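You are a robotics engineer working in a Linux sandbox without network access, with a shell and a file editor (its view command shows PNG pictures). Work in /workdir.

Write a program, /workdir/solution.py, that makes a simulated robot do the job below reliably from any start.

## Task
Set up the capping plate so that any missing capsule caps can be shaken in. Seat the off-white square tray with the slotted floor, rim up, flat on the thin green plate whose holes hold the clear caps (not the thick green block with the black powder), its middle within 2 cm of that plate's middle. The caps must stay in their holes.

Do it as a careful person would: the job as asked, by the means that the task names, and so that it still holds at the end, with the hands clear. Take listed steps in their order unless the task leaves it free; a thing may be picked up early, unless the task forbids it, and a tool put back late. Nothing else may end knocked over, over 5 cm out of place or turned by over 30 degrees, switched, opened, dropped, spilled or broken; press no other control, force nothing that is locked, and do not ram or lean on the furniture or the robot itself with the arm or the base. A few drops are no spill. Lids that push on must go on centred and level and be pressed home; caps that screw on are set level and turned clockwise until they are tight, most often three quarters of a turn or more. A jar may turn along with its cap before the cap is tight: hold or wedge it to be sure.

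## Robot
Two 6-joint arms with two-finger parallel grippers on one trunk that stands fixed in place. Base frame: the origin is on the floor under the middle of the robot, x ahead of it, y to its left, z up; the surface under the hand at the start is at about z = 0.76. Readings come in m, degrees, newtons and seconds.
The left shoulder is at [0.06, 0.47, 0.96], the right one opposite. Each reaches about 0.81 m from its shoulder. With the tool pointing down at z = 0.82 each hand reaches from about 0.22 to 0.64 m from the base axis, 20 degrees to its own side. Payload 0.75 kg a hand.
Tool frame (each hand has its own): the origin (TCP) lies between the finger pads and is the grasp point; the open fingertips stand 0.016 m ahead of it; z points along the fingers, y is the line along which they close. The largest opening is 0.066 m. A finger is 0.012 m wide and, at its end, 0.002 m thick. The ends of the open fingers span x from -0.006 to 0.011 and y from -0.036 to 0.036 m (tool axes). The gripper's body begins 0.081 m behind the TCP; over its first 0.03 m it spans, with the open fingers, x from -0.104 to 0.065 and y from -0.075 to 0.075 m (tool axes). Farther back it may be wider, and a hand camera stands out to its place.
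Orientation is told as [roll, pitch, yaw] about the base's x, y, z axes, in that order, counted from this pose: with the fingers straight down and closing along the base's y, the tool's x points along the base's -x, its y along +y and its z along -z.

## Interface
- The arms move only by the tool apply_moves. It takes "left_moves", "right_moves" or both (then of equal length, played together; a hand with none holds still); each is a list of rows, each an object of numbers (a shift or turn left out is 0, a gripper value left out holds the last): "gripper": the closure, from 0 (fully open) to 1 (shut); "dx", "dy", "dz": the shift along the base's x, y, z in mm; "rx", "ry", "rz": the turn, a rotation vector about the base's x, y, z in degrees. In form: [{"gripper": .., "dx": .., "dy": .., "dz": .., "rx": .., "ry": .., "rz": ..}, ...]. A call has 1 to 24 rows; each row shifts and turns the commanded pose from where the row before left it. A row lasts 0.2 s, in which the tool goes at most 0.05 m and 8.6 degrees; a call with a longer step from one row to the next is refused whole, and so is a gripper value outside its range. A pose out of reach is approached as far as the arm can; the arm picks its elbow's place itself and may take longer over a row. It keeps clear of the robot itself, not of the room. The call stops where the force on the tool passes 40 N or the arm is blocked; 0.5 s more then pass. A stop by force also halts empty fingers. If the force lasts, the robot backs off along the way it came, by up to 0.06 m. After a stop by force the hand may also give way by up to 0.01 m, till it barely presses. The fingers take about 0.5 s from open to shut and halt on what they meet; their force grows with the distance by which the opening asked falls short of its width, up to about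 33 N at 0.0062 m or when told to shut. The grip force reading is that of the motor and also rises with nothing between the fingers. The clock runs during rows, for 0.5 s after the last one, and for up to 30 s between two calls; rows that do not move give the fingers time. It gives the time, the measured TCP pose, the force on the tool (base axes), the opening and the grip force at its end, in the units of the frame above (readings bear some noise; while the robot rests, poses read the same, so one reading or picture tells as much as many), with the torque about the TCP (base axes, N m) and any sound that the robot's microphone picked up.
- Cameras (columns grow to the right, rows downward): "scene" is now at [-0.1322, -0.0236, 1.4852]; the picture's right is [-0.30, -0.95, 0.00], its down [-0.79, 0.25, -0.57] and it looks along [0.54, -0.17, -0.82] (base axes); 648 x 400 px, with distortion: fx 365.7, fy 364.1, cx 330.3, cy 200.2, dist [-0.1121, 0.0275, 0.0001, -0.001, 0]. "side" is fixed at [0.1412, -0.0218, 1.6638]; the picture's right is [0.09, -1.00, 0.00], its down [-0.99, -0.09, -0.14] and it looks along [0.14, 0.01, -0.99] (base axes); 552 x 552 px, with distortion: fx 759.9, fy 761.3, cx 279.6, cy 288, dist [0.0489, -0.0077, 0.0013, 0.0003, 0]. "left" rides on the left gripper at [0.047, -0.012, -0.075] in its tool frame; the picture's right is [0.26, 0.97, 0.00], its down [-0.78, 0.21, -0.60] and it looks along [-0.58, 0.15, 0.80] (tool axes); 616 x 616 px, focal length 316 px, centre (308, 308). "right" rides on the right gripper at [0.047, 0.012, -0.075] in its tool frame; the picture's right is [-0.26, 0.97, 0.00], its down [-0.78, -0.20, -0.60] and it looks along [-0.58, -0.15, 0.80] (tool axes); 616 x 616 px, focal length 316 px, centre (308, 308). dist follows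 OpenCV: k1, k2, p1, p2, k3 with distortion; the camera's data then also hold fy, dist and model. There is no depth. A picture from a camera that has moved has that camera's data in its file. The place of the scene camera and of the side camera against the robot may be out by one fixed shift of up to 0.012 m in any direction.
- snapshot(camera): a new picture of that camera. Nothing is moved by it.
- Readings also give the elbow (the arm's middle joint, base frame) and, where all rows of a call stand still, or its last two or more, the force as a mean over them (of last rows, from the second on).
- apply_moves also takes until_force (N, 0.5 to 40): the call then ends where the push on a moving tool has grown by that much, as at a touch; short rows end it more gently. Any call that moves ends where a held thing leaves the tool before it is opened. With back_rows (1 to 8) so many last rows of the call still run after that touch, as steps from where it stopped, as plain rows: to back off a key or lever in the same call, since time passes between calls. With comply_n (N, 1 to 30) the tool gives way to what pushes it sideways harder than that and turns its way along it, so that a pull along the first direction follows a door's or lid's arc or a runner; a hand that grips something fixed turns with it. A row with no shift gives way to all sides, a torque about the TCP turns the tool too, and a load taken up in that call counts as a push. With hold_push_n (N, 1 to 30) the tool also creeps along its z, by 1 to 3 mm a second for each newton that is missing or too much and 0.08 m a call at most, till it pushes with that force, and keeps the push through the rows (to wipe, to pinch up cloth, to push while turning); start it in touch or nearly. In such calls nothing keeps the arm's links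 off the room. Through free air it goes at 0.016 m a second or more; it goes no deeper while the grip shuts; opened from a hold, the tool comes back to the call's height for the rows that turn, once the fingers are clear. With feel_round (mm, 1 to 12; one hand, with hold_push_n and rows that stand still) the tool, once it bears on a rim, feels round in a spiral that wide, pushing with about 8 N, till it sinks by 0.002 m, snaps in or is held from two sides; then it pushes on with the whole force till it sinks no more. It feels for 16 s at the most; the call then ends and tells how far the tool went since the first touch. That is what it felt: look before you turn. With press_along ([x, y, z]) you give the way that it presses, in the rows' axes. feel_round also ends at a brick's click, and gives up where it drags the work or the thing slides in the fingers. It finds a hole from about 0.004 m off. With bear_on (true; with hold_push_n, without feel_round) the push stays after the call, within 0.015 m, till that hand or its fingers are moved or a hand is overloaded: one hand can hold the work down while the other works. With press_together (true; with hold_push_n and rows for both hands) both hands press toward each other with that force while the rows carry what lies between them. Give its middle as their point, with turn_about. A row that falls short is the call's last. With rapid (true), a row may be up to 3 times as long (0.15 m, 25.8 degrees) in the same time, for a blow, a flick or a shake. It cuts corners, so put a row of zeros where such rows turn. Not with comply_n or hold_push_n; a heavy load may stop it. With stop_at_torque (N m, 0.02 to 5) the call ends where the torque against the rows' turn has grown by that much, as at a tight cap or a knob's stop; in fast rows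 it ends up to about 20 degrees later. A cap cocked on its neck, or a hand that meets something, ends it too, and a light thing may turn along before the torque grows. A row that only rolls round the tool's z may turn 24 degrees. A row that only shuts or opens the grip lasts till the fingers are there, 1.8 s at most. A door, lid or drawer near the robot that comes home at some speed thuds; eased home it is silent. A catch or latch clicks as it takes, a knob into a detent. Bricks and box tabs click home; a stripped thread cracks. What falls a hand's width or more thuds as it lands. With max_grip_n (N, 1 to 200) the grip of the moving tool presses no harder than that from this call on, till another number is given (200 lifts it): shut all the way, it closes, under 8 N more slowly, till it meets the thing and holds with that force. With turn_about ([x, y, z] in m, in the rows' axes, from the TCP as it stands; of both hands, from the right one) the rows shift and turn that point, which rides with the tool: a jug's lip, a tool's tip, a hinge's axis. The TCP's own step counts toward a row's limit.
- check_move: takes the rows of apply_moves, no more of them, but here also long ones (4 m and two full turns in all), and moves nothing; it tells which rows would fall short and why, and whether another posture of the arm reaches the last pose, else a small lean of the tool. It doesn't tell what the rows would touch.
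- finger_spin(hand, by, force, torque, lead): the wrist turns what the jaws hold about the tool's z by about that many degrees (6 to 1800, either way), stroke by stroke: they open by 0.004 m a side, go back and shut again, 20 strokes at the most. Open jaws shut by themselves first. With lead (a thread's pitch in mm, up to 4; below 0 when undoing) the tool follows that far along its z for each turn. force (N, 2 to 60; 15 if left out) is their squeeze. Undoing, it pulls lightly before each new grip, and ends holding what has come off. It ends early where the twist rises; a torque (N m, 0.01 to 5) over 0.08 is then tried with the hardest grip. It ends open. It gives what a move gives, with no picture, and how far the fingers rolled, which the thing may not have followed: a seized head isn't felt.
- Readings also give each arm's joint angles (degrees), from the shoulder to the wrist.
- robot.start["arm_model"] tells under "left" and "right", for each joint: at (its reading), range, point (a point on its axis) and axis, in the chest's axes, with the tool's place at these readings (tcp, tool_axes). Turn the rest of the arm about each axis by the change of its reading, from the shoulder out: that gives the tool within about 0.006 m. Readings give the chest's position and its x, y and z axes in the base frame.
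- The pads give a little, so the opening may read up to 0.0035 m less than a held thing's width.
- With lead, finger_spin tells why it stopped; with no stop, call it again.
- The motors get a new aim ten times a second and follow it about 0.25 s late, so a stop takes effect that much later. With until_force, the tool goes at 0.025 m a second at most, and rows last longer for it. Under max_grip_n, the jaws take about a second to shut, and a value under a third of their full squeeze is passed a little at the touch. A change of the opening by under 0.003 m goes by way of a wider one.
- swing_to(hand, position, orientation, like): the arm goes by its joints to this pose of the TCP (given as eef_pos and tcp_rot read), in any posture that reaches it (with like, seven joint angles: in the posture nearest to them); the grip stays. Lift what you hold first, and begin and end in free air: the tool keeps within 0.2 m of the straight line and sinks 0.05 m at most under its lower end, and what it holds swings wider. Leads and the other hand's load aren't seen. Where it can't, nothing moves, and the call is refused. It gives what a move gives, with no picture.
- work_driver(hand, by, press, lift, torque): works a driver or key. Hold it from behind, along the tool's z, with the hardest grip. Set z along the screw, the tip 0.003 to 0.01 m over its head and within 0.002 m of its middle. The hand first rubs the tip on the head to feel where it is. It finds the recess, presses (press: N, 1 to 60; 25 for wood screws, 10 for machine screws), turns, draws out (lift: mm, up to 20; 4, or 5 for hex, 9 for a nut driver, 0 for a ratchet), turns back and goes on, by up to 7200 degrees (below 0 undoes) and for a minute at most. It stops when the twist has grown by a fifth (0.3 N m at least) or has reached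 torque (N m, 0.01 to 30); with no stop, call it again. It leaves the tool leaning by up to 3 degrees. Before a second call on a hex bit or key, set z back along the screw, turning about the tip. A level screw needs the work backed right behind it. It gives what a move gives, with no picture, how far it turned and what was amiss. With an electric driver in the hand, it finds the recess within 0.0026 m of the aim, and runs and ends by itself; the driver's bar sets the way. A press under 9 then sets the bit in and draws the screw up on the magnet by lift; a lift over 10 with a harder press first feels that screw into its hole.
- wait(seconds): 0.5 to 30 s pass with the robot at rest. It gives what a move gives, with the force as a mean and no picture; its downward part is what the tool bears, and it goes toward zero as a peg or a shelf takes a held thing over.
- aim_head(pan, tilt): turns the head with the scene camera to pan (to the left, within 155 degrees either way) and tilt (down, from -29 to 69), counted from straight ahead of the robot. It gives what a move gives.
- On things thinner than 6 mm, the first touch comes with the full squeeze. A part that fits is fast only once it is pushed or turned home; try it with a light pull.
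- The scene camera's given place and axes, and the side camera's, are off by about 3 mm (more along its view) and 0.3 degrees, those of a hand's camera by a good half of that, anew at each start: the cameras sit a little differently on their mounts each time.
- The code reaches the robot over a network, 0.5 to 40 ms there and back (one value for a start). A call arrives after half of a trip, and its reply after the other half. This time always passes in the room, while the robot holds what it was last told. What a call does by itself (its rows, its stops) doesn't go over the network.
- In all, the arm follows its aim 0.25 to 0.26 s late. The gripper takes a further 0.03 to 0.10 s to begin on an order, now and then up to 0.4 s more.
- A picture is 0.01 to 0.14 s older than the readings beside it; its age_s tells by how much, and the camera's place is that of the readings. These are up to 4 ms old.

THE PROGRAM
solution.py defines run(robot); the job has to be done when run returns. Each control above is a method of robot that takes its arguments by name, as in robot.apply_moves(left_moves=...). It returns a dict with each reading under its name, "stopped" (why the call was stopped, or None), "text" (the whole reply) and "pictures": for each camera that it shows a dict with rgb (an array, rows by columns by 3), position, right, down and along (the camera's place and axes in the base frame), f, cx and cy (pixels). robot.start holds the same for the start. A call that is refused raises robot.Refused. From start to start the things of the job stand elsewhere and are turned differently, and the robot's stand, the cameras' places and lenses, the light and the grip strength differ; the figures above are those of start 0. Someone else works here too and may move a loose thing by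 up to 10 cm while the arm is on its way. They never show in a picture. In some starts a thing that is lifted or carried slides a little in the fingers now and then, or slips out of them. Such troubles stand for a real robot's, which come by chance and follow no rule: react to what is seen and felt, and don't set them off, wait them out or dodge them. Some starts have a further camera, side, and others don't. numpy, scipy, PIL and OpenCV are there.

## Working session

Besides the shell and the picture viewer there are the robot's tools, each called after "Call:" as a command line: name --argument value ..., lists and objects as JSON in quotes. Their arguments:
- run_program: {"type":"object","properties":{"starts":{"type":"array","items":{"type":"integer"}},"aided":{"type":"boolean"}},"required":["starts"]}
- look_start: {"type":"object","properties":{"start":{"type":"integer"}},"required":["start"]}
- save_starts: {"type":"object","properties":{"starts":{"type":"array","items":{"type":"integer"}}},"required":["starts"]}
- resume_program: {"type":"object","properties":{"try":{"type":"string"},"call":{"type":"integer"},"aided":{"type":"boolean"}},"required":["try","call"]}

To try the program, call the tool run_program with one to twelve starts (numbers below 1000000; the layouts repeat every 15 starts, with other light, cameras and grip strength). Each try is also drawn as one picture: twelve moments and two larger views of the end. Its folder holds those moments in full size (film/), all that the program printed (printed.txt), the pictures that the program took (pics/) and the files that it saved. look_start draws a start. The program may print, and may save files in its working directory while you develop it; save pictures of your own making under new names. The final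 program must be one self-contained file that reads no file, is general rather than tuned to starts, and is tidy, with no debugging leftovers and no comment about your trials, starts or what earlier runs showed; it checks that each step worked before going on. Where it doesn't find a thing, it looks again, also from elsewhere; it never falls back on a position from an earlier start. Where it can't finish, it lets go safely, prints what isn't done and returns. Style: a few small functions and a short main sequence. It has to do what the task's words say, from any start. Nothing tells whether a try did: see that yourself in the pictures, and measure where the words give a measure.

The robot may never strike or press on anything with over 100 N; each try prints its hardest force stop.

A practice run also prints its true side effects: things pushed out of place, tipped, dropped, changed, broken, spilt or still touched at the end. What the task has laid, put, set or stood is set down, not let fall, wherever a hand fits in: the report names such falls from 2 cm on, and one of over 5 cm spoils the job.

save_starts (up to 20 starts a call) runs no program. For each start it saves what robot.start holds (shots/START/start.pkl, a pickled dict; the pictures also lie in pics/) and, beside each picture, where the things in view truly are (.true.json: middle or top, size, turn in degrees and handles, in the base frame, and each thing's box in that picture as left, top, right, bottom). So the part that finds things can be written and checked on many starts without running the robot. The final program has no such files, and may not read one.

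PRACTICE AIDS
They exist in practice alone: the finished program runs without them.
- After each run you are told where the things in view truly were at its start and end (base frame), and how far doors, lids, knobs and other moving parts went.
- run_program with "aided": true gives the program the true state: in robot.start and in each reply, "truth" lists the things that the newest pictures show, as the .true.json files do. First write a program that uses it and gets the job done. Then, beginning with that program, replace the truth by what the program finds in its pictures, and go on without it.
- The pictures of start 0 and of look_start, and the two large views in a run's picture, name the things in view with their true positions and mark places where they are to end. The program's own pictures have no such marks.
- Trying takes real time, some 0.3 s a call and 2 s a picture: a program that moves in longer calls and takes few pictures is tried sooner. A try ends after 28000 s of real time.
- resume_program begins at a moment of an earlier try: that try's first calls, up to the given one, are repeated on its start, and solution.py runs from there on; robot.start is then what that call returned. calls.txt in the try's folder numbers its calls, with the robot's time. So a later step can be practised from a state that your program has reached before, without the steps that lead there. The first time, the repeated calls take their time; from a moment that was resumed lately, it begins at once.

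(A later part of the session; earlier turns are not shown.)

```bash
cd /workdir && cp core.py solution.py && wc -l solution.py && cat solution.py
```

```text
768 solution.py
"""Seat the off-white shaker tray on the thin green capping plate.

Both parts are found by their ten-by-ten grid of holes. One hand pinches the tray's rim and carries
it, keeping it level by its own camera; the other hand's camera watches from the side and steers it
until the caps enter the tray's holes. Where no single arm reaches both parts, the tray is first
set down between the arms.

Poses are 4x4 matrices in the base frame. A part's pose lies in the middle of its holed face.
"""
from collections import namedtuple
from enum import IntEnum
from itertools import count, product

import cv2
import numpy as np
from numpy.linalg import inv, norm
from scipy.spatial import cKDTree
from scipy.spatial.transform import Rotation

TABLE = 0.76
ROWS, PITCH = 10, 0.013                     # the grid of holes, alike on both parts
HALF = 0.0763                               # half the side of either part
FACE = {"tray": 0.010, "plate": 0.012}      # height of the holed face over the part's underside
RIM = 0.018                                 # height of the tray's rim over its floor
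CAP_TOPS = 0.015                            # height of the caps' mouths over the table
LEAST_HOLD = 0.007                          # so much of the rim has to stay between the fingers
CARRY = 0.043                               # height of the carried tray over the table
FINGERTIP = 0.019                           # from the TCP to the end of the half-shut fingers
REACH, STRETCH = 0.575, 0.599               # comfortable and utmost distance from shoulder to wrist
AJAR = 0.58                                 # closure that leaves the rim room on both sides
STRAY = 0.13                                # a part is never farther than this from where it was last seen
ROUNDS = 14

Grid = namedtuple("Grid", "kind pose holes lead view")


class Fit(IntEnum):
    """How well the tray sits on the plate."""
    OFF = 0
    FLAT = 1
    OVER_CAPS = 2


class Setback(Exception):
    """A step did not work out, and the job has to go on from a fresh look."""


# ---------------------------------------------------------------- geometry

def frame(position=(0, 0, 0), yaw=0.0, pitch=0.0, roll=0.0):
    pose = np.eye(4)
    pose[:3, :3] = Rotation.from_euler("xyz", [roll, pitch, yaw], degrees=True).as_matrix()
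    pose[:3, 3] = position
    return pose


def mesh(half, step):
    line = np.arange(-round(half / step), round(half / step) + 1) * step
    return np.stack(np.meshgrid(line, line), -1)


DOWN = frame(pitch=180)
QUARTERS = [frame(yaw=90 * k) for k in range(4)]
HOLES = (mesh(ROWS // 2, 1)[1:, 1:].reshape(-1, 2) - 0.5) * PITCH
CORNER_HOLES = np.array(list(product((-0.068, 0.068), repeat=2)))
MARGIN = np.array([xy for xy in mesh(0.07, 0.005).reshape(-1, 2) if np.abs(xy).max() > 0.069])


def up(height):
    return frame((0, 0, height))


def yaw_of(pose):
    return np.degrees(np.arctan2(pose[1, 0], pose[0, 0]))


def tilt_of(pose):
    return np.degrees(np.arccos(min(1.0, pose[2, 2])))


def level(pose, height):
    return frame((pose[0, 3], pose[1, 3], height), yaw_of(pose))


def twist(start, end):
    """Shift (m) and turn (rad), along the base axes, that lead from one pose to another."""
    turn = Rotation.from_matrix(end[:3, :3] @ start[:3, :3].T).as_rotvec()
    return np.r_[end[:3, 3] - start[:3, 3], turn]


def moved(pose, by):
    result = frame(pose[:3, 3] + by[:3])
    result[:3, :3] = Rotation.from_rotvec(by[3:]).as_matrix() @ pose[:3, :3]
    return result


def distance(a, b):
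    return norm(a[:2, 3] - b[:2, 3])


def turned_like(square, other):
    return max((square @ quarter for quarter in QUARTERS), key=lambda pose: pose[:3, 0] @ other[:3, 0])


def nearest_on_lattice(pose, other):
    """The pose, turned by quarters and shifted by whole holes, that lies nearest to the other."""
    pose = turned_like(pose, other)
    return pose @ frame((*np.round((inv(pose) @ other)[:2, 3] / PITCH) * PITCH, 0))


def gap_between(a, b):
    """Clear distance between two of the square parts; below zero where they overlap."""
    b_from_a = inv(a) @ b
    apart = max(np.abs(b_from_a[:2, 3]).max(), np.abs(inv(b_from_a)[:2, 3]).max())
    return apart - HALF * (1 + np.abs(b_from_a[0, :2]).sum())


def warp(matrix, points):
    points = np.array(points, float)
    return cv2.perspectiveTransform(points.reshape(1, -1, 2), matrix).reshape(points.shape)


# ---------------------------------------------------------------- seeing

class View:
    """A picture with its camera, sampled by places on a plane in the room."""

    def __init__(self, picture):
        self.rgb = picture["rgb"]
        self.pose = frame(picture["position"])
        axes = np.column_stack([picture[name] for name in ("right", "down", "along")])
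        self.pose[:3, :3] = Rotation.from_matrix(axes).as_matrix()
        self.lens = np.array([[picture["f"], 0, picture["cx"] - 0.5],
                              [0, picture.get("fy", picture["f"]), picture["cy"] - 0.5], [0, 0, 1]])
        self.dist = np.array(picture.get("dist", np.zeros(5)), float)

    def pixels(self, plane, xy):
        to_camera = inv(self.pose) @ plane
        points = xy @ to_camera[:3, :2].T + to_camera[:3, 3]
        x, y = np.moveaxis(points[..., :2] / np.maximum(points[..., 2:], 1e-3), -1, 0)
        k1, k2, p1, p2, k3 = self.dist
        r2 = np.minimum(x * x + y * y, 3.0)
        gain = 1 + r2 * (k1 + r2 * (k2 + r2 * k3))
        bent = np.stack([x * gain + 2 * p1 * x * y + p2 * (r2 + 2 * x * x),
                         y * gain + 2 * p2 * x * y + p1 * (r2 + 2 * y * y)], -1)
        return bent * np.diag(self.lens)[:2] + self.lens[:2, 2]

    def colours(self, plane, xy):
        """Colours at these places on the plane; black outside the picture."""
        uv = np.clip(self.pixels(plane, xy), -9, 9999).astype(np.float32)
        rgb = cv2.remap(self.rgb, uv.reshape(-1, uv.shape[-2], 2), None, cv2.INTER_CUBIC)
        return rgb.reshape(xy.shape[:-1] + (3,)).astype(np.float32)

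    def pose_of(self, pattern, pixels, guess):
        """Pose of a flat pattern whose points appear at these pixels."""
        guess = inv(self.pose) @ guess
        _, turn, shift = cv2.solvePnP(np.c_[pattern, np.zeros(len(pattern))], pixels, self.lens, self.dist,
                                      cv2.Rodrigues(guess[:3, :3])[0], guess[:3, 3:].copy(), True)
        pose = frame(shift.ravel())
        pose[:3, :3] = cv2.Rodrigues(turn)[0]
        return self.pose @ pose


def snapshot(robot, camera):
    return View(robot.snapshot(camera=camera)["pictures"][camera])


def greenness(rgb):
    red, green, blue = np.moveaxis(rgb, -1, 0)
    return (green - (red + np.maximum(red, blue)) / 2) / (green + 12)


def brightness(rgb):
    return np.log(rgb[..., 1] + 20)


def green_excess(rgb):
    """Shows the plate's holes where they are, though the clear caps stand out of them."""
    return (rgb[..., 1] - (rgb[..., 0] + rgb[..., 2]) / 2) / 30


def dark_discs(view, plane, half, step, shading=brightness):
    """Places on the plane that are ringed by a hole-sized edge, the clearest first; dark streaks don't count."""
    xy = mesh(half, step)
    shade = cv2.GaussianBlur(shading(view.colours(plane, xy)), None, 0.0006 / step)
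    slope = np.array(np.gradient(shade, step * 1000)[::-1])
    gx, gy = slope / (np.hypot(*slope) + 0.02)
    offsets = mesh(PITCH / 2, step)
    radius = norm(offsets, axis=-1) + 1e-9
    ring = np.exp(-0.5 * ((radius - 0.0046) / 0.0005) ** 2)
    ring /= ring.sum()
    outward = sum(cv2.filter2D(g, -1, ring * offsets[..., k] / radius) for k, g in enumerate((gx, gy)))
    streak = np.hypot(cv2.filter2D(gx * gx - gy * gy, -1, ring), cv2.filter2D(2 * gx * gy, -1, ring))
    score = outward - np.maximum(streak - 0.4, 0)
    peak = (score == cv2.dilate(score, np.ones((int(0.008 / step),) * 2))) & (score > 0.5)
    return xy[peak][np.argsort(-score[peak])]


def grow_lattice(tree, seed):
    """Discs that form a square lattice with the seed, by (column, row), and the lattice's map."""
    discs = tree.data
    gaps, near = tree.query(discs[seed], 5)
    if not 0.75 * PITCH < gaps[1] <= gaps[4] < 1.3 * PITCH:
        return None
    cross = sorted(near[1:], key=lambda k: np.arctan2(*(discs[k] - discs[seed])[::-1]))
    spokes = discs[cross] - discs[seed]
    a, b = (spokes[:2] - spokes[2:]) / 2
    if np.abs(spokes[:2] + spokes[2:]).max() > 0.25 * PITCH or abs(a @ b) > 0.3 * PITCH ** 2:
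        return None
    matrix = np.vstack([np.c_[a, b, discs[seed]], [0, 0, 1]])
    sites = dict(zip([(0, 0), (1, 0), (0, 1), (-1, 0), (0, -1)], [seed, *cross]))
    for _ in range(2 * ROWS):
        fringe = list({(i + di, j + dj) for i, j in sites for di in (-1, 0, 1) for dj in (-1, 0, 1)} - set(sites))
        new = {site: k for site, gap, k in zip(fringe, *tree.query(warp(matrix, fringe))) if gap < 0.2 * PITCH}
        if not new:
            break
        sites.update(new)
        fitted = len(sites) >= 12 and cv2.findHomography(np.array(list(sites), float), discs[list(sites.values())])[0]
        matrix = fitted if isinstance(fitted, np.ndarray) else matrix
    return (sites, matrix) if len(sites) >= 20 else None


def blank_sites(view, plane, index, matrix):
    """Lattice sites that show plain face, and for each the site where its line of sight passes the rim's height."""
    span = mesh(2 * ROWS, 1)
    rgb = view.colours(plane, warp(matrix, span))
    around = np.min([view.colours(plane, warp(matrix, span + corner))[..., 1]
                     for corner in product((-0.5, 0.5), repeat=2)], axis=0)
    face = view.colours(plane, warp(matrix, index + 0.5))
    blank = (rgb[..., 1] > 0.5 * np.percentile(face[:, 1], 25)) & (rgb[..., 1] > 0.85 * around)
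    blank[index[:, 1] + 2 * ROWS, index[:, 0] + 2 * ROWS] = False
    if np.median(greenness(face)) > 0.12:
        blank &= greenness(rgb) > 0.05
        return span[blank], span[blank]
    camera, places = (inv(plane) @ view.pose)[:3, 3], warp(matrix, span)
    return span[blank], warp(inv(matrix), places + (camera[:2] - places) * RIM / camera[2])[blank]


def lattice_middle(view, plane, tree, index, matrix):
    """Middle of the ten-by-ten window that best fits what is seen, and its lead over the next."""
    blanks, sights = blank_sites(view, plane, index, matrix)

    def merit(middle):
        holes = np.abs(index - middle).max(1) < ROWS / 2
        misses = (np.abs(blanks - middle).max(1) < ROWS / 2) & (np.abs(sights - middle).max(1) < 0.072 / PITCH)
        corners = tree.query(warp(matrix, middle + CORNER_HOLES / PITCH))[0] < 0.003
        expected = norm(warp(matrix, middle)) < PITCH / 2
        return 2 * holes.sum() - misses.sum() + 3 * corners.sum() + 4 * expected

    second, best = sorted(mesh(ROWS // 2 + 1, 1).reshape(-1, 2) + 0.5 + np.round(np.median(index, 0)), key=merit)[-2:]
    return best, merit(best) - merit(second)


def kind_of(view, pose):
    """The plate is green out to its edge, the tray is pale; the orange plate and the framed block are neither."""
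    margin = view.colours(pose, MARGIN)
    face = np.median(greenness(view.colours(pose, HOLES + PITCH / 2)))
    if np.percentile(greenness(margin), 80) > 0.08:
        return "plate"
    return "tray" if -0.25 < face < 0.12 else None


def find_grids(view, plane, half):
    """All grids of holes that lie roughly in the plane, within half of its origin."""
    discs = dark_discs(view, plane, half, PITCH / 16)
    tree, used, grids = cKDTree(discs), set(), []
    for seed in range(len(discs)):
        lattice = seed not in used and grow_lattice(tree, seed)
        if not lattice:
            continue
        sites, matrix = lattice
        used.update(sites.values())
        index = np.array(list(sites))
        middle, lead = lattice_middle(view, plane, tree, index, matrix)
        pattern = (index - middle) * PITCH
        inside = np.abs(pattern).max(1) < ROWS * PITCH / 2
        if inside.sum() >= 20:
            centre, along = warp(matrix, [middle, middle + (1, 0)])
            guess = plane @ frame((*centre, 0), np.degrees(np.arctan2(*(along - centre)[::-1])))
            pose = view.pose_of(pattern[inside], view.pixels(plane, discs[list(sites.values())][inside]), guess)
            grids.append(Grid(kind_of(view, pose), pose, inside.sum(), lead, view))
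    return grids


def spot_parts(view, plate=None):
    """The clearly seen grids by kind. Once the plate is known, a green grid far from it doesn't count."""
    grids = [grid for grid in find_grids(view, frame((0.45, 0, TABLE + FACE["tray"])), 0.45)
             if grid.holes >= 50 and grid.lead >= 8
             and (grid.kind != "plate" or plate is None or distance(plate, grid.pose) < STRAY)]
    return {grid.kind: grid for grid in sorted(grids, key=lambda grid: grid.lead)}


def resting(grid):
    """Pose of a part on the table, taken along its line of sight to the known height."""
    eye, seen = grid.view.pose[:3, 3], grid.pose[:3, 3]
    return frame(eye + (seen - eye) * (TABLE + FACE[grid.kind] - eye[2]) / (seen[2] - eye[2]), yaw_of(grid.pose))


def measure(view, kind, guess):
    """Exact pose of the part near the guess, turned like it; None where it isn't clearly seen."""
    grids = [grid for grid in find_grids(view, guess, 0.18)
             if grid.kind == kind and grid.lead >= 2 and distance(guess, grid.pose) < STRAY]
    if not grids:
        return None
    pose = turned_like(max(grids, key=lambda grid: grid.holes).pose, guess)
    for slack in (0.003, 0.0012):
        discs = dark_discs(view, pose, 0.07, PITCH / 48, green_excess if kind == "plate" else brightness)
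        gaps, near = cKDTree(discs).query(HOLES)
        hit = gaps < slack
        if hit.sum() < 16:
            return None
        pose = view.pose_of(HOLES[hit], view.pixels(pose, discs[near[hit]]), pose)
    return pose


def green_around(grid):
    """Share of the tray's surroundings that is green, as it is where the plate sticks out from under it."""
    xy = mesh(HALF + 0.04, 0.005)
    around = xy[np.abs(xy).max(-1) > HALF + 0.015]
    return np.mean(greenness(grid.view.colours(grid.pose @ up(-FACE["tray"]), around)) > 0.08)


# ---------------------------------------------------------------- moving

class Arm:
    """One arm. Friction lets each joint's command wander within a band before the joint follows."""

    JOINTS = [0, 1, 3, 4, 5, 6]

    def __init__(self, robot, side):
        self.robot, self.side = robot, side
        self.sign = 1 if side == "left" else -1
        self.model = robot.start["arm_model"][side]
        points = np.array(self.model["point"])
        self.shoulder = points[1] + robot.start["chest position"]
        self.hand_length = norm(self.model["tcp"] - points[5])
        self.looks = count()
        self.comfort = REACH                # how far it is planned to reach; less once that has proved too far
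        self.slack = np.zeros(6)            # where each joint's command stands within its band
< truncated lines 342-413 >
...ef move(self, target, within=0.01, stride=0.04):
        self.check_reach(target)
        for _ in range(4):
            error = twist(self.pose, target)
            if max(norm(error[:3]), 0.1 * norm(error[3:])) < within:
                break
            self.step(target, stride)

    def grip(self, closure):
        self.play([{"gripper": closure}] * 2)

    def holding(self):
        return 0.0012 < self.opening < 0.008

    def let_go(self):
        """Take the push off the joints, so that the hand doesn't sink into the tray, then open and rise."""
        self.shift([-self.jacobian() @ self.slack / 2] * 2)
        self.slack = np.zeros(6)
        self.grip(AJAR)
        self.step(up(0.06) @ self.pose, 0.02)

    def park(self):
        if self.pose[2, 3] < TABLE + 0.08:
            self.let_go()
        self.move(frame((0.33, 0.32 * self.sign, TABLE + 0.24), 20 * self.sign) @ DOWN, within=0.03)

    def look_at(self, target):
        """A picture of the target, clear of the fingers; each call takes another viewpoint."""
        tools = [frame(target[:3, 3], self.bearing(target) + swing * self.sign, -slant) @ frame((0, 0, span), pitch=11)
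                 @ DOWN @ frame((-0.047, 0, 0.075))
                 for slant, span in ((36, 0.31), (42, 0.33), (48, 0.37), (54, 0.42)) for swing in (-10, -30, 10)]
        tools = [tool for tool in tools if self.reach(tool) < REACH] or tools[-3:]
        self.grip(0)
        self.move(tools[next(self.looks) % len(tools)])
        return snapshot(self.robot, self.side)

    def locate(self, kind, guess):
        """Pose of the part by this hand's camera, from where it stands."""
        for _ in range(2):
            pose = measure(snapshot(self.robot, self.side), kind, guess)
            if pose is not None:
                return pose
        raise Setback(f"the {self.side} hand can't see the {kind}")


class Load:
    """The tray in a hand. The arm's readings are a little off; the error seen at the pick-up is allowed for."""

    def __init__(self, arm, seen, origin, plate):
        self.arm, self.origin, self.plate = arm, origin, plate
        self.grip = inv(seen) @ arm.pose
        self.error = twist(origin @ self.grip, arm.pose)

    def pose(self):
        return self.arm.pose @ inv(self.grip)

    def tool_at(self, place, height):
        tool = level(place, TABLE + height + FACE["tray"]) @ self.grip
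        swing = frame(yaw=self.arm.bearing(tool) - self.arm.bearing(self.origin @ self.grip))
        return moved(tool, np.r_[self.error[:3], swing[:3, :3] @ self.error[3:]])

    def at_height(self, height):
        return up(self.tool_at(self.origin, height)[2, 3] - self.arm.pose[2, 3]) @ self.arm.pose

    def slide(self):
        """How the tray has shifted in the fingers since the last look, by the hand's own camera."""
        view = snapshot(self.arm.robot, self.arm.side)
        for sag in (0, 0.008):
            for grid in find_grids(view, self.pose() @ up(-sag), 0.09):
                slide = inv(self.pose()) @ nearest_on_lattice(grid.pose, self.pose())
                if grid.kind == "tray" and abs(slide[2, 3]) < 0.022 and tilt_of(slide) < 15:
                    return slide
        return np.eye(4)

    def stayed_put(self):
        """Note how the tray sits in the fingers now. A hold that has become too shallow is given up."""
        if not self.arm.holding():
            raise Setback("the tray has slipped out of the fingers")
        slide = self.slide()
        self.grip = inv(slide) @ self.grip
        if RIM - (self.grip @ up(FINGERTIP))[2, 3] < LEAST_HOLD:
            self.give_up()
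        return abs(slide[2, 3]) < 0.004 and tilt_of(slide) < 3

    def give_up(self):
        self.set_down()
        raise Setback("the tray has worked loose in the fingers")

    def hold_at(self, pose):
        """Bring the tray to this pose, and back to it if it slides in the fingers on the way."""
        for _ in range(3):
            self.arm.move(pose @ self.grip, 0.005, 0.03)
            if self.stayed_put():
                return
        self.give_up()

    def carry(self, place):
        """Lift the tray and bring it over that place in short, level legs."""
        self.arm.move(self.at_height(CARRY), 0.005, 0.02)
        start = self.pose()
        way = twist(start, self.tool_at(place, CARRY) @ inv(self.grip))
        legs = int(max(norm(way[:3]) / 0.04, norm(way[3:]) / 0.3)) + 1
        for leg in range(legs + 1):
            self.hold_at(moved(start, way * leg / legs))

    def nudge(self, change):
        """Move the tray by this much in its own frame."""
        target = self.pose() @ change @ self.grip
        self.arm.check_reach(target)
        self.arm.step(target, 0.015)
        self.stayed_put()

    def set_down(self):
        """Lower the tray onto what lies under it, the table or the caps, and let go."""
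        rest = CAP_TOPS if gap_between(self.plate, self.pose()) < 0 else 0
        for height in (rest + 0.01, rest):
            self.arm.step(self.at_height(height), 0.015)
        self.arm.let_go()


# ---------------------------------------------------------------- planning

def rim_grip(arm, lean):
    """Tool pose in the tray's frame that pinches the middle of the wall on the arm's own side."""
    tip = (0, arm.sign * (HALF - 0.0013), 0.004 + 0.006 * abs(np.sin(np.radians(lean))))
    return frame(tip, pitch=lean) @ DOWN @ up(-FINGERTIP)


def plan_grip(arm, places, margin=0.0):
    """Least lean at which the arm holds the tray at all these places, and each place turned to suit."""
    for lean in (0, 10, -10, 20, -20):
        grip = rim_grip(arm, lean)
        options = [[place @ quarter for quarter in QUARTERS if arm.can_hold(place @ quarter @ grip, margin)]
                   for place in places]
        if all(options):
            return lean, *(max(turns, key=lambda pose: pose[1, 1]) for turns in options)
    return None


def clutter(view, tray):
    """Function that tells which share of a pose's surroundings doesn't look like the bare table."""
    def shades(pose, xy):
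        rgb = np.log(view.colours(level(pose, TABLE), xy) + 8)
        return np.stack([rgb[..., 0] - rgb[..., 1], rgb[..., 2] - rgb[..., 1], rgb[..., 1] / 8], -1)

    table = np.median(shades(tray, MARGIN * 1.6), 0)

    def share(pose):
        xy = mesh(HALF + 0.02, 0.008)
        own = np.abs(warp((inv(tray) @ pose)[np.ix_([0, 1, 3], [0, 1, 3])], xy)).max(-1) < HALF + 0.02
        return np.mean((np.abs(shades(pose, xy) - table).max(-1) > 0.12) & ~own)

    return share


def free_spot(grid, plate, yaws, effort):
    """The best place on the bare table for the tray, clear of the plate; effort is infinite where it won't do."""
    tray = resting(grid)
    share = clutter(grid.view, tray)

    def cost(spot):
        gap = gap_between(plate, spot)
        work = effort(spot) if gap > 0.02 else np.inf
        return work if work == np.inf else work + share(spot) + 0.5 * distance(tray, spot) - 3 * min(gap, 0.05)

    places = mesh(0.21, 0.015).reshape(-1, 2) + (0.4, 0)
    spots = [frame((*xy, TABLE + FACE["tray"]), yaw) for xy, yaw in product(places, yaws)]
    costs = [cost(spot) for spot in spots]
    if min(costs) == np.inf:
        raise Setback("there is no free place for the tray within reach")
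    return spots[np.argmin(costs)]


def relay_spot(giver, taker, grid, plate):
    """A place where one arm can leave the tray for the other."""
    tray = resting(grid)

    def effort(spot):
        near = all(norm(arm.shoulder[:2] - spot[:2, 3]) < REACH + 0.11 for arm in (giver, taker))
        give = near and plan_grip(giver, [tray, spot])
        take = give and plan_grip(taker, [spot, plate], margin=0.012)
        return 0.5 * distance(spot, plate) + 0.004 * (abs(give[0]) + abs(take[0])) if take else np.inf

    return free_spot(grid, plate, range(0, 90, 15), effort)


# ---------------------------------------------------------------- the job

def views(robot, arms):
    """Pictures of the work area, from one viewpoint after another."""
    for pan, tilt in ((0, 54), (25, 45), (-25, 45)):
        robot.aim_head(pan=pan, tilt=tilt)
        yield snapshot(robot, "scene")
    if "side" in robot.start["pictures"]:
        yield snapshot(robot, "side")
    for arm, y in product(arms, (0.15, -0.05)):
        view = arm.look_at(frame((0.4, arm.sign * y, TABLE)))
        arm.park()
        yield view


def survey(robot, arms, plate):
    """The tray's grid and the plate's pose. A plate that the tray hides is where it was last seen."""
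    found = {}
    for view in views(robot, arms):
        found = {**spot_parts(view, plate), **found}
        if "tray" in found and "plate" in found:
            return found["tray"], resting(found["plate"])
        if "tray" in found and plate is not None and distance(plate, resting(found["tray"])) < 2 * HALF:
            return found["tray"], plate
    raise Setback("the " + " and the ".join(kind for kind in FACE if kind not in found) + " can't be found")


def hover(arm, grip, tray):
    """Bring the open hand over the rim, guided by its own camera. Returns the tray's pose as that sees it."""
    arm.grip(0)
    arm.move(tray @ grip @ frame((0.03, 0, -0.085)))
    seen = arm.locate("tray", tray)
    for _ in range(4):
        if distance(tray, seen) > 0.05:
            raise Setback("the tray has been moved")
        arm.move(seen @ grip @ up(-0.04), 0.003)
        seen = arm.locate("tray", seen)
        if norm(twist(arm.pose, seen @ grip @ up(-0.04))[:3]) < 0.005:
            return seen
    raise Setback("the hand doesn't settle over the tray")


def pinch(arm, tool):
    """Lower the fingers astride the rim and shut them; a little higher where a tip catches in a hole of the floor."""
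    arm.grip(AJAR)
    arm.move(tool @ up(-0.012), 0.003, 0.015)
    arm.move(tool, 0.002, 0.01)
    for _ in range(3):
        arm.grip(1)
        if arm.holding():
            return
        arm.grip(AJAR)
        arm.move(up(0.003) @ arm.pose, 0.0015, 0.01)
    raise Setback("the fingers missed the rim")


def pick_up(arm, lean, tray, grid, plate):
    grip = rim_grip(arm, lean)
    seen = hover(arm, grip, tray)
    pinch(arm, seen @ grip)
    origin = turned_like(grid.pose, tray)
    raised = FACE["plate"] if distance(tray, plate) < HALF else HALF * np.sin(np.radians(tilt_of(origin)))
    origin[:3, 3] = tray[:3, 3] + (0, 0, raised)
    return Load(arm, seen, origin, plate)


def sight_plate(load, watcher, plate):
    """Hold the tray aside while the other hand measures the plate. Returns the tray's goal as that hand sees it."""
    load.carry(frame((0, 0.09 * load.arm.sign, 0)) @ plate)
    for _ in range(3):
        seen = measure(watcher.look_at(plate), "plate", plate)
        if seen is not None:
            return seen @ up(FACE["tray"])
    raise Setback("the plate is no longer where it was seen")


def misfit(off):
    """How far the tray's holes are from the caps, given its pose as seen from its goal."""
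    return np.hypot(norm(off[:2, 3]), 0.05 * np.radians(yaw_of(off)))


def lower_onto_caps(load, watcher, goal):
    """Line the tray up just above the caps, then lower it over them. It is never dragged across them or forced."""
    off = inv(goal) @ watcher.locate("tray", goal @ up(CARRY - FACE["plate"]))
    if norm(off[:2, 3]) > 0.045:
        raise Setback("the plate has been moved")
    for allowed in np.linspace(0.001, 0.0035, 40):
        if misfit(off) > allowed or tilt_of(off) > 1.2 or off[2, 3] > 0.011:
            height = 0.008 if misfit(off) < 0.005 else 0.018
        else:
            height = -0.002
        load.nudge(inv(off) @ up(height))
        off = inv(goal) @ watcher.locate("tray", goal @ up(height))
        if height < 0 and misfit(off) < allowed + 0.0004 and off[2, 3] < 0.005:
            return
    raise Setback("the tray can't be lined up with the plate")


def seat(load, watcher, plate):
    """Set the tray on the plate, let go and see how well it sits."""
    goal = sight_plate(load, watcher, plate)
    load.carry(plate)
    lower_onto_caps(load, watcher, goal)
    load.arm.park()
    off = inv(goal) @ watcher.locate("tray", goal)
    if misfit(off) > 0.015 or abs(off[2, 3]) > 0.006 or tilt_of(off) > 2.5:
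        return Fit.OFF
    return Fit.OVER_CAPS if misfit(off) < 0.004 and off[2, 3] < 0.002 else Fit.FLAT


def put_aside(load, other, grid):
    """Set the tray down near where it came from, clear of the plate as that lies now."""
    arm = load.arm
    try:
        load.carry(load.origin)
        other.park()
        found = spot_parts(snapshot(arm.robot, "scene"), load.plate)
        if "plate" in found:
            load.plate = resting(found["plate"])
        load.carry(free_spot(grid, load.plate, [yaw_of(load.origin)],
                             lambda spot: 0 if arm.can_hold(spot @ load.grip) else np.inf))
    finally:
        if arm.holding():
            load.set_down()


def plan(arms, grid, plate):
    """The arm that takes the tray, the other, the lean, the tray's pose now and where it goes: the plate or a relay."""
    tray = resting(grid)
    arms = sorted(arms, key=lambda arm: max(arm.reach(part @ DOWN) for part in (tray, plate)))
    direct = [(arm, other, *grip) for arm, other in (arms, arms[::-1]) if (grip := plan_grip(arm, [tray, plate]))]
    if direct:
        return min(direct, key=lambda choice: abs(choice[2]))
    giver, taker = sorted(arms, key=lambda arm: arm.reach(tray @ DOWN))
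    return giver, taker, *plan_grip(giver, [tray, relay_spot(giver, taker, grid, plate)])


def move_tray(arms, grid, plate):
    """Carry the tray onto the plate and return how well it sits, or else carry it into the other arm's reach."""
    arm, other, lean, start, goal = plan(arms, grid, plate)
    load = pick_up(arm, lean, start, grid, plate)
    try:
        load.carry(start)
        if distance(goal, plate) < HALF:
            return seat(load, other, goal)
        load.carry(goal)
        load.set_down()
        return Fit.OFF
    finally:
        if arm.holding():
            put_aside(load, other, grid)


def run(robot):
    arms = Arm(robot, "left"), Arm(robot, "right")
    plate, fit, placings = None, Fit.OFF, 0
    for rounds_left in range(ROUNDS, -1, -1):
        try:
            for arm in sorted(arms, key=lambda arm: arm.pose[2, 3]):
                arm.park()
            tray, plate = survey(robot, arms, plate)
            good_enough = placings >= 3 or rounds_left < 4
            if fit and (good_enough or fit == Fit.OVER_CAPS and green_around(tray) < 0.015):
                print("The tray is seated on the capping plate.")
                return
            if rounds_left:
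                fit = Fit.OFF
                fit = move_tray(arms, tray, plate)
                placings += fit > Fit.OFF
        except (Setback, robot.Refused) as trouble:
            print(f"Looking again: {trouble}")
    print("Not done: the tray could not be seen seated on the capping plate.")
```

```bash
cd /workdir && sed -n 338,416p solution.py
```

```text
        self.comfort = REACH                # how far it is planned to reach; less once that has proved too far
        self.slack = np.zeros(6)            # where each joint's command stands within its band
        self.friction = np.ones(6)          # scale of each band, learned from how the joint turns round
        self.read(robot.start)

    def read(self, reply):
        self.pose = frame(reply[f"{self.side}_eef_pos"], *reply[f"{self.side}_tcp_rot"][::-1]) @ DOWN
        self.angles = reply[f"{self.side}_joint angles"]
        self.opening = reply[f"{self.side}_gripper_width"]

    def reach(self, tool):
        return norm(tool[:3, 3] - self.hand_length * tool[:3, 2] - self.shoulder)

    def check_reach(self, tool):
        if self.reach(tool) > STRETCH:
            self.comfort -= 0.01
            raise Setback(f"the {self.side} arm can't reach that far")

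    def can_hold(self, tool, margin=0.0):
        """Whether the pose is within reach and leaves the wrist room to roll."""
        roll = self.sign * (yaw_of(tool @ DOWN) - self.bearing(tool))
        return self.reach(tool) + margin < self.comfort and abs((roll + 180) % 360 - 180) < 140

    def bearing(self, pose):
        return np.degrees(np.arctan2(*(pose[:3, 3] - self.shoulder)[1::-1]))

    def jacobian(self):
        link, axes, points = np.eye(4), [], []
        for j in self.JOINTS:
            axis, point = np.array(self.model["axis"][j]), np.array(self.model["point"][j])
            axes.append(link[:3, :3] @ axis)
            points.append(link[:3, :3] @ point + link[:3, 3])
            turn = np.eye(4)
            turn[:3, :3] = Rotation.from_rotvec(axis * (self.angles[j] - self.model["at"][j]), degrees=True).as_matrix()
            link = link @ frame(point) @ turn @ frame(-point)
        tcp = link[:3, :3] @ self.model["tcp"] + link[:3, 3]
        return np.c_[np.cross(axes, tcp - points), axes].T

    def band(self):
        """Half the width of each joint's friction band (rad); the shoulder's grows with the lever."""
        lever = norm(self.pose[:2, 3] - self.shoulder[:2])
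        return self.friction * np.radians([0.13, 0.28 + 2.05 * lever, 0.42, 0.11, 0.17, 0.16])

    def play(self, rows):
        reply = self.robot.apply_moves(**{f"{self.side}_moves": rows})
        self.read(reply)
        if reply["stopped"]:
            self.slack = np.zeros(6)
            raise Setback(f"the {self.side} hand was stopped: {reply['stopped']}")

    def shift(self, twists):
        """Shift the commanded pose by these twists, one to a row."""
        rows = [dict(zip(("dx", "dy", "dz", "rx", "ry", "rz"), np.r_[by[:3] * 1000, np.degrees(by[3:])].tolist()))
                for by in twists]
        for first in range(0, len(rows), 24):
            self.play(rows[first:first + 24])

    def step(self, target, stride=0.04):
        """One smooth, straight move; joints that change direction first take up their slack."""
        jacobian, error, band = self.jacobian(), twist(self.pose, target), self.band()
        first = np.linalg.pinv(jacobian, 0.01) @ error
        taut = np.where(np.abs(first) > np.radians(0.04), np.sign(first) * band, self.slack)
        rows = int(np.ceil(1.6 * max(norm(error[:3]) / stride, norm(error[3:]) / (3 * stride), 0.1)))
        shares = np.diff(1 - np.cos(np.linspace(0, np.pi, rows + 1))) / 2
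        self.shift([jacobian @ (taut - self.slack) / 2] * 2 + [share * error for share in shares])
        to_joints = np.linalg.pinv(self.jacobian(), 0.01)
        if norm(error[:3]) < 0.045:
            overshoot = to_joints @ twist(target, self.pose) * (taut - self.slack) / (2 * band) ** 2
            self.friction = np.clip(self.friction * (1 - np.clip(0.4 * overshoot, -0.1, 0.2)), 0.4, 1.3)
        self.slack = taut
        for turns in np.linspace(first, to_joints @ error, 10):
            self.slack = np.clip(self.slack + turns / 10, -self.band(), self.band())

    def move(self, target, within=0.01, stride=0.04):
        self.check_reach(target)
        for _ in range(4):
            error = twist(self.pose, target)
            if max(norm(error[:3]), 0.1 * norm(error[3:])) < within:
                break
```

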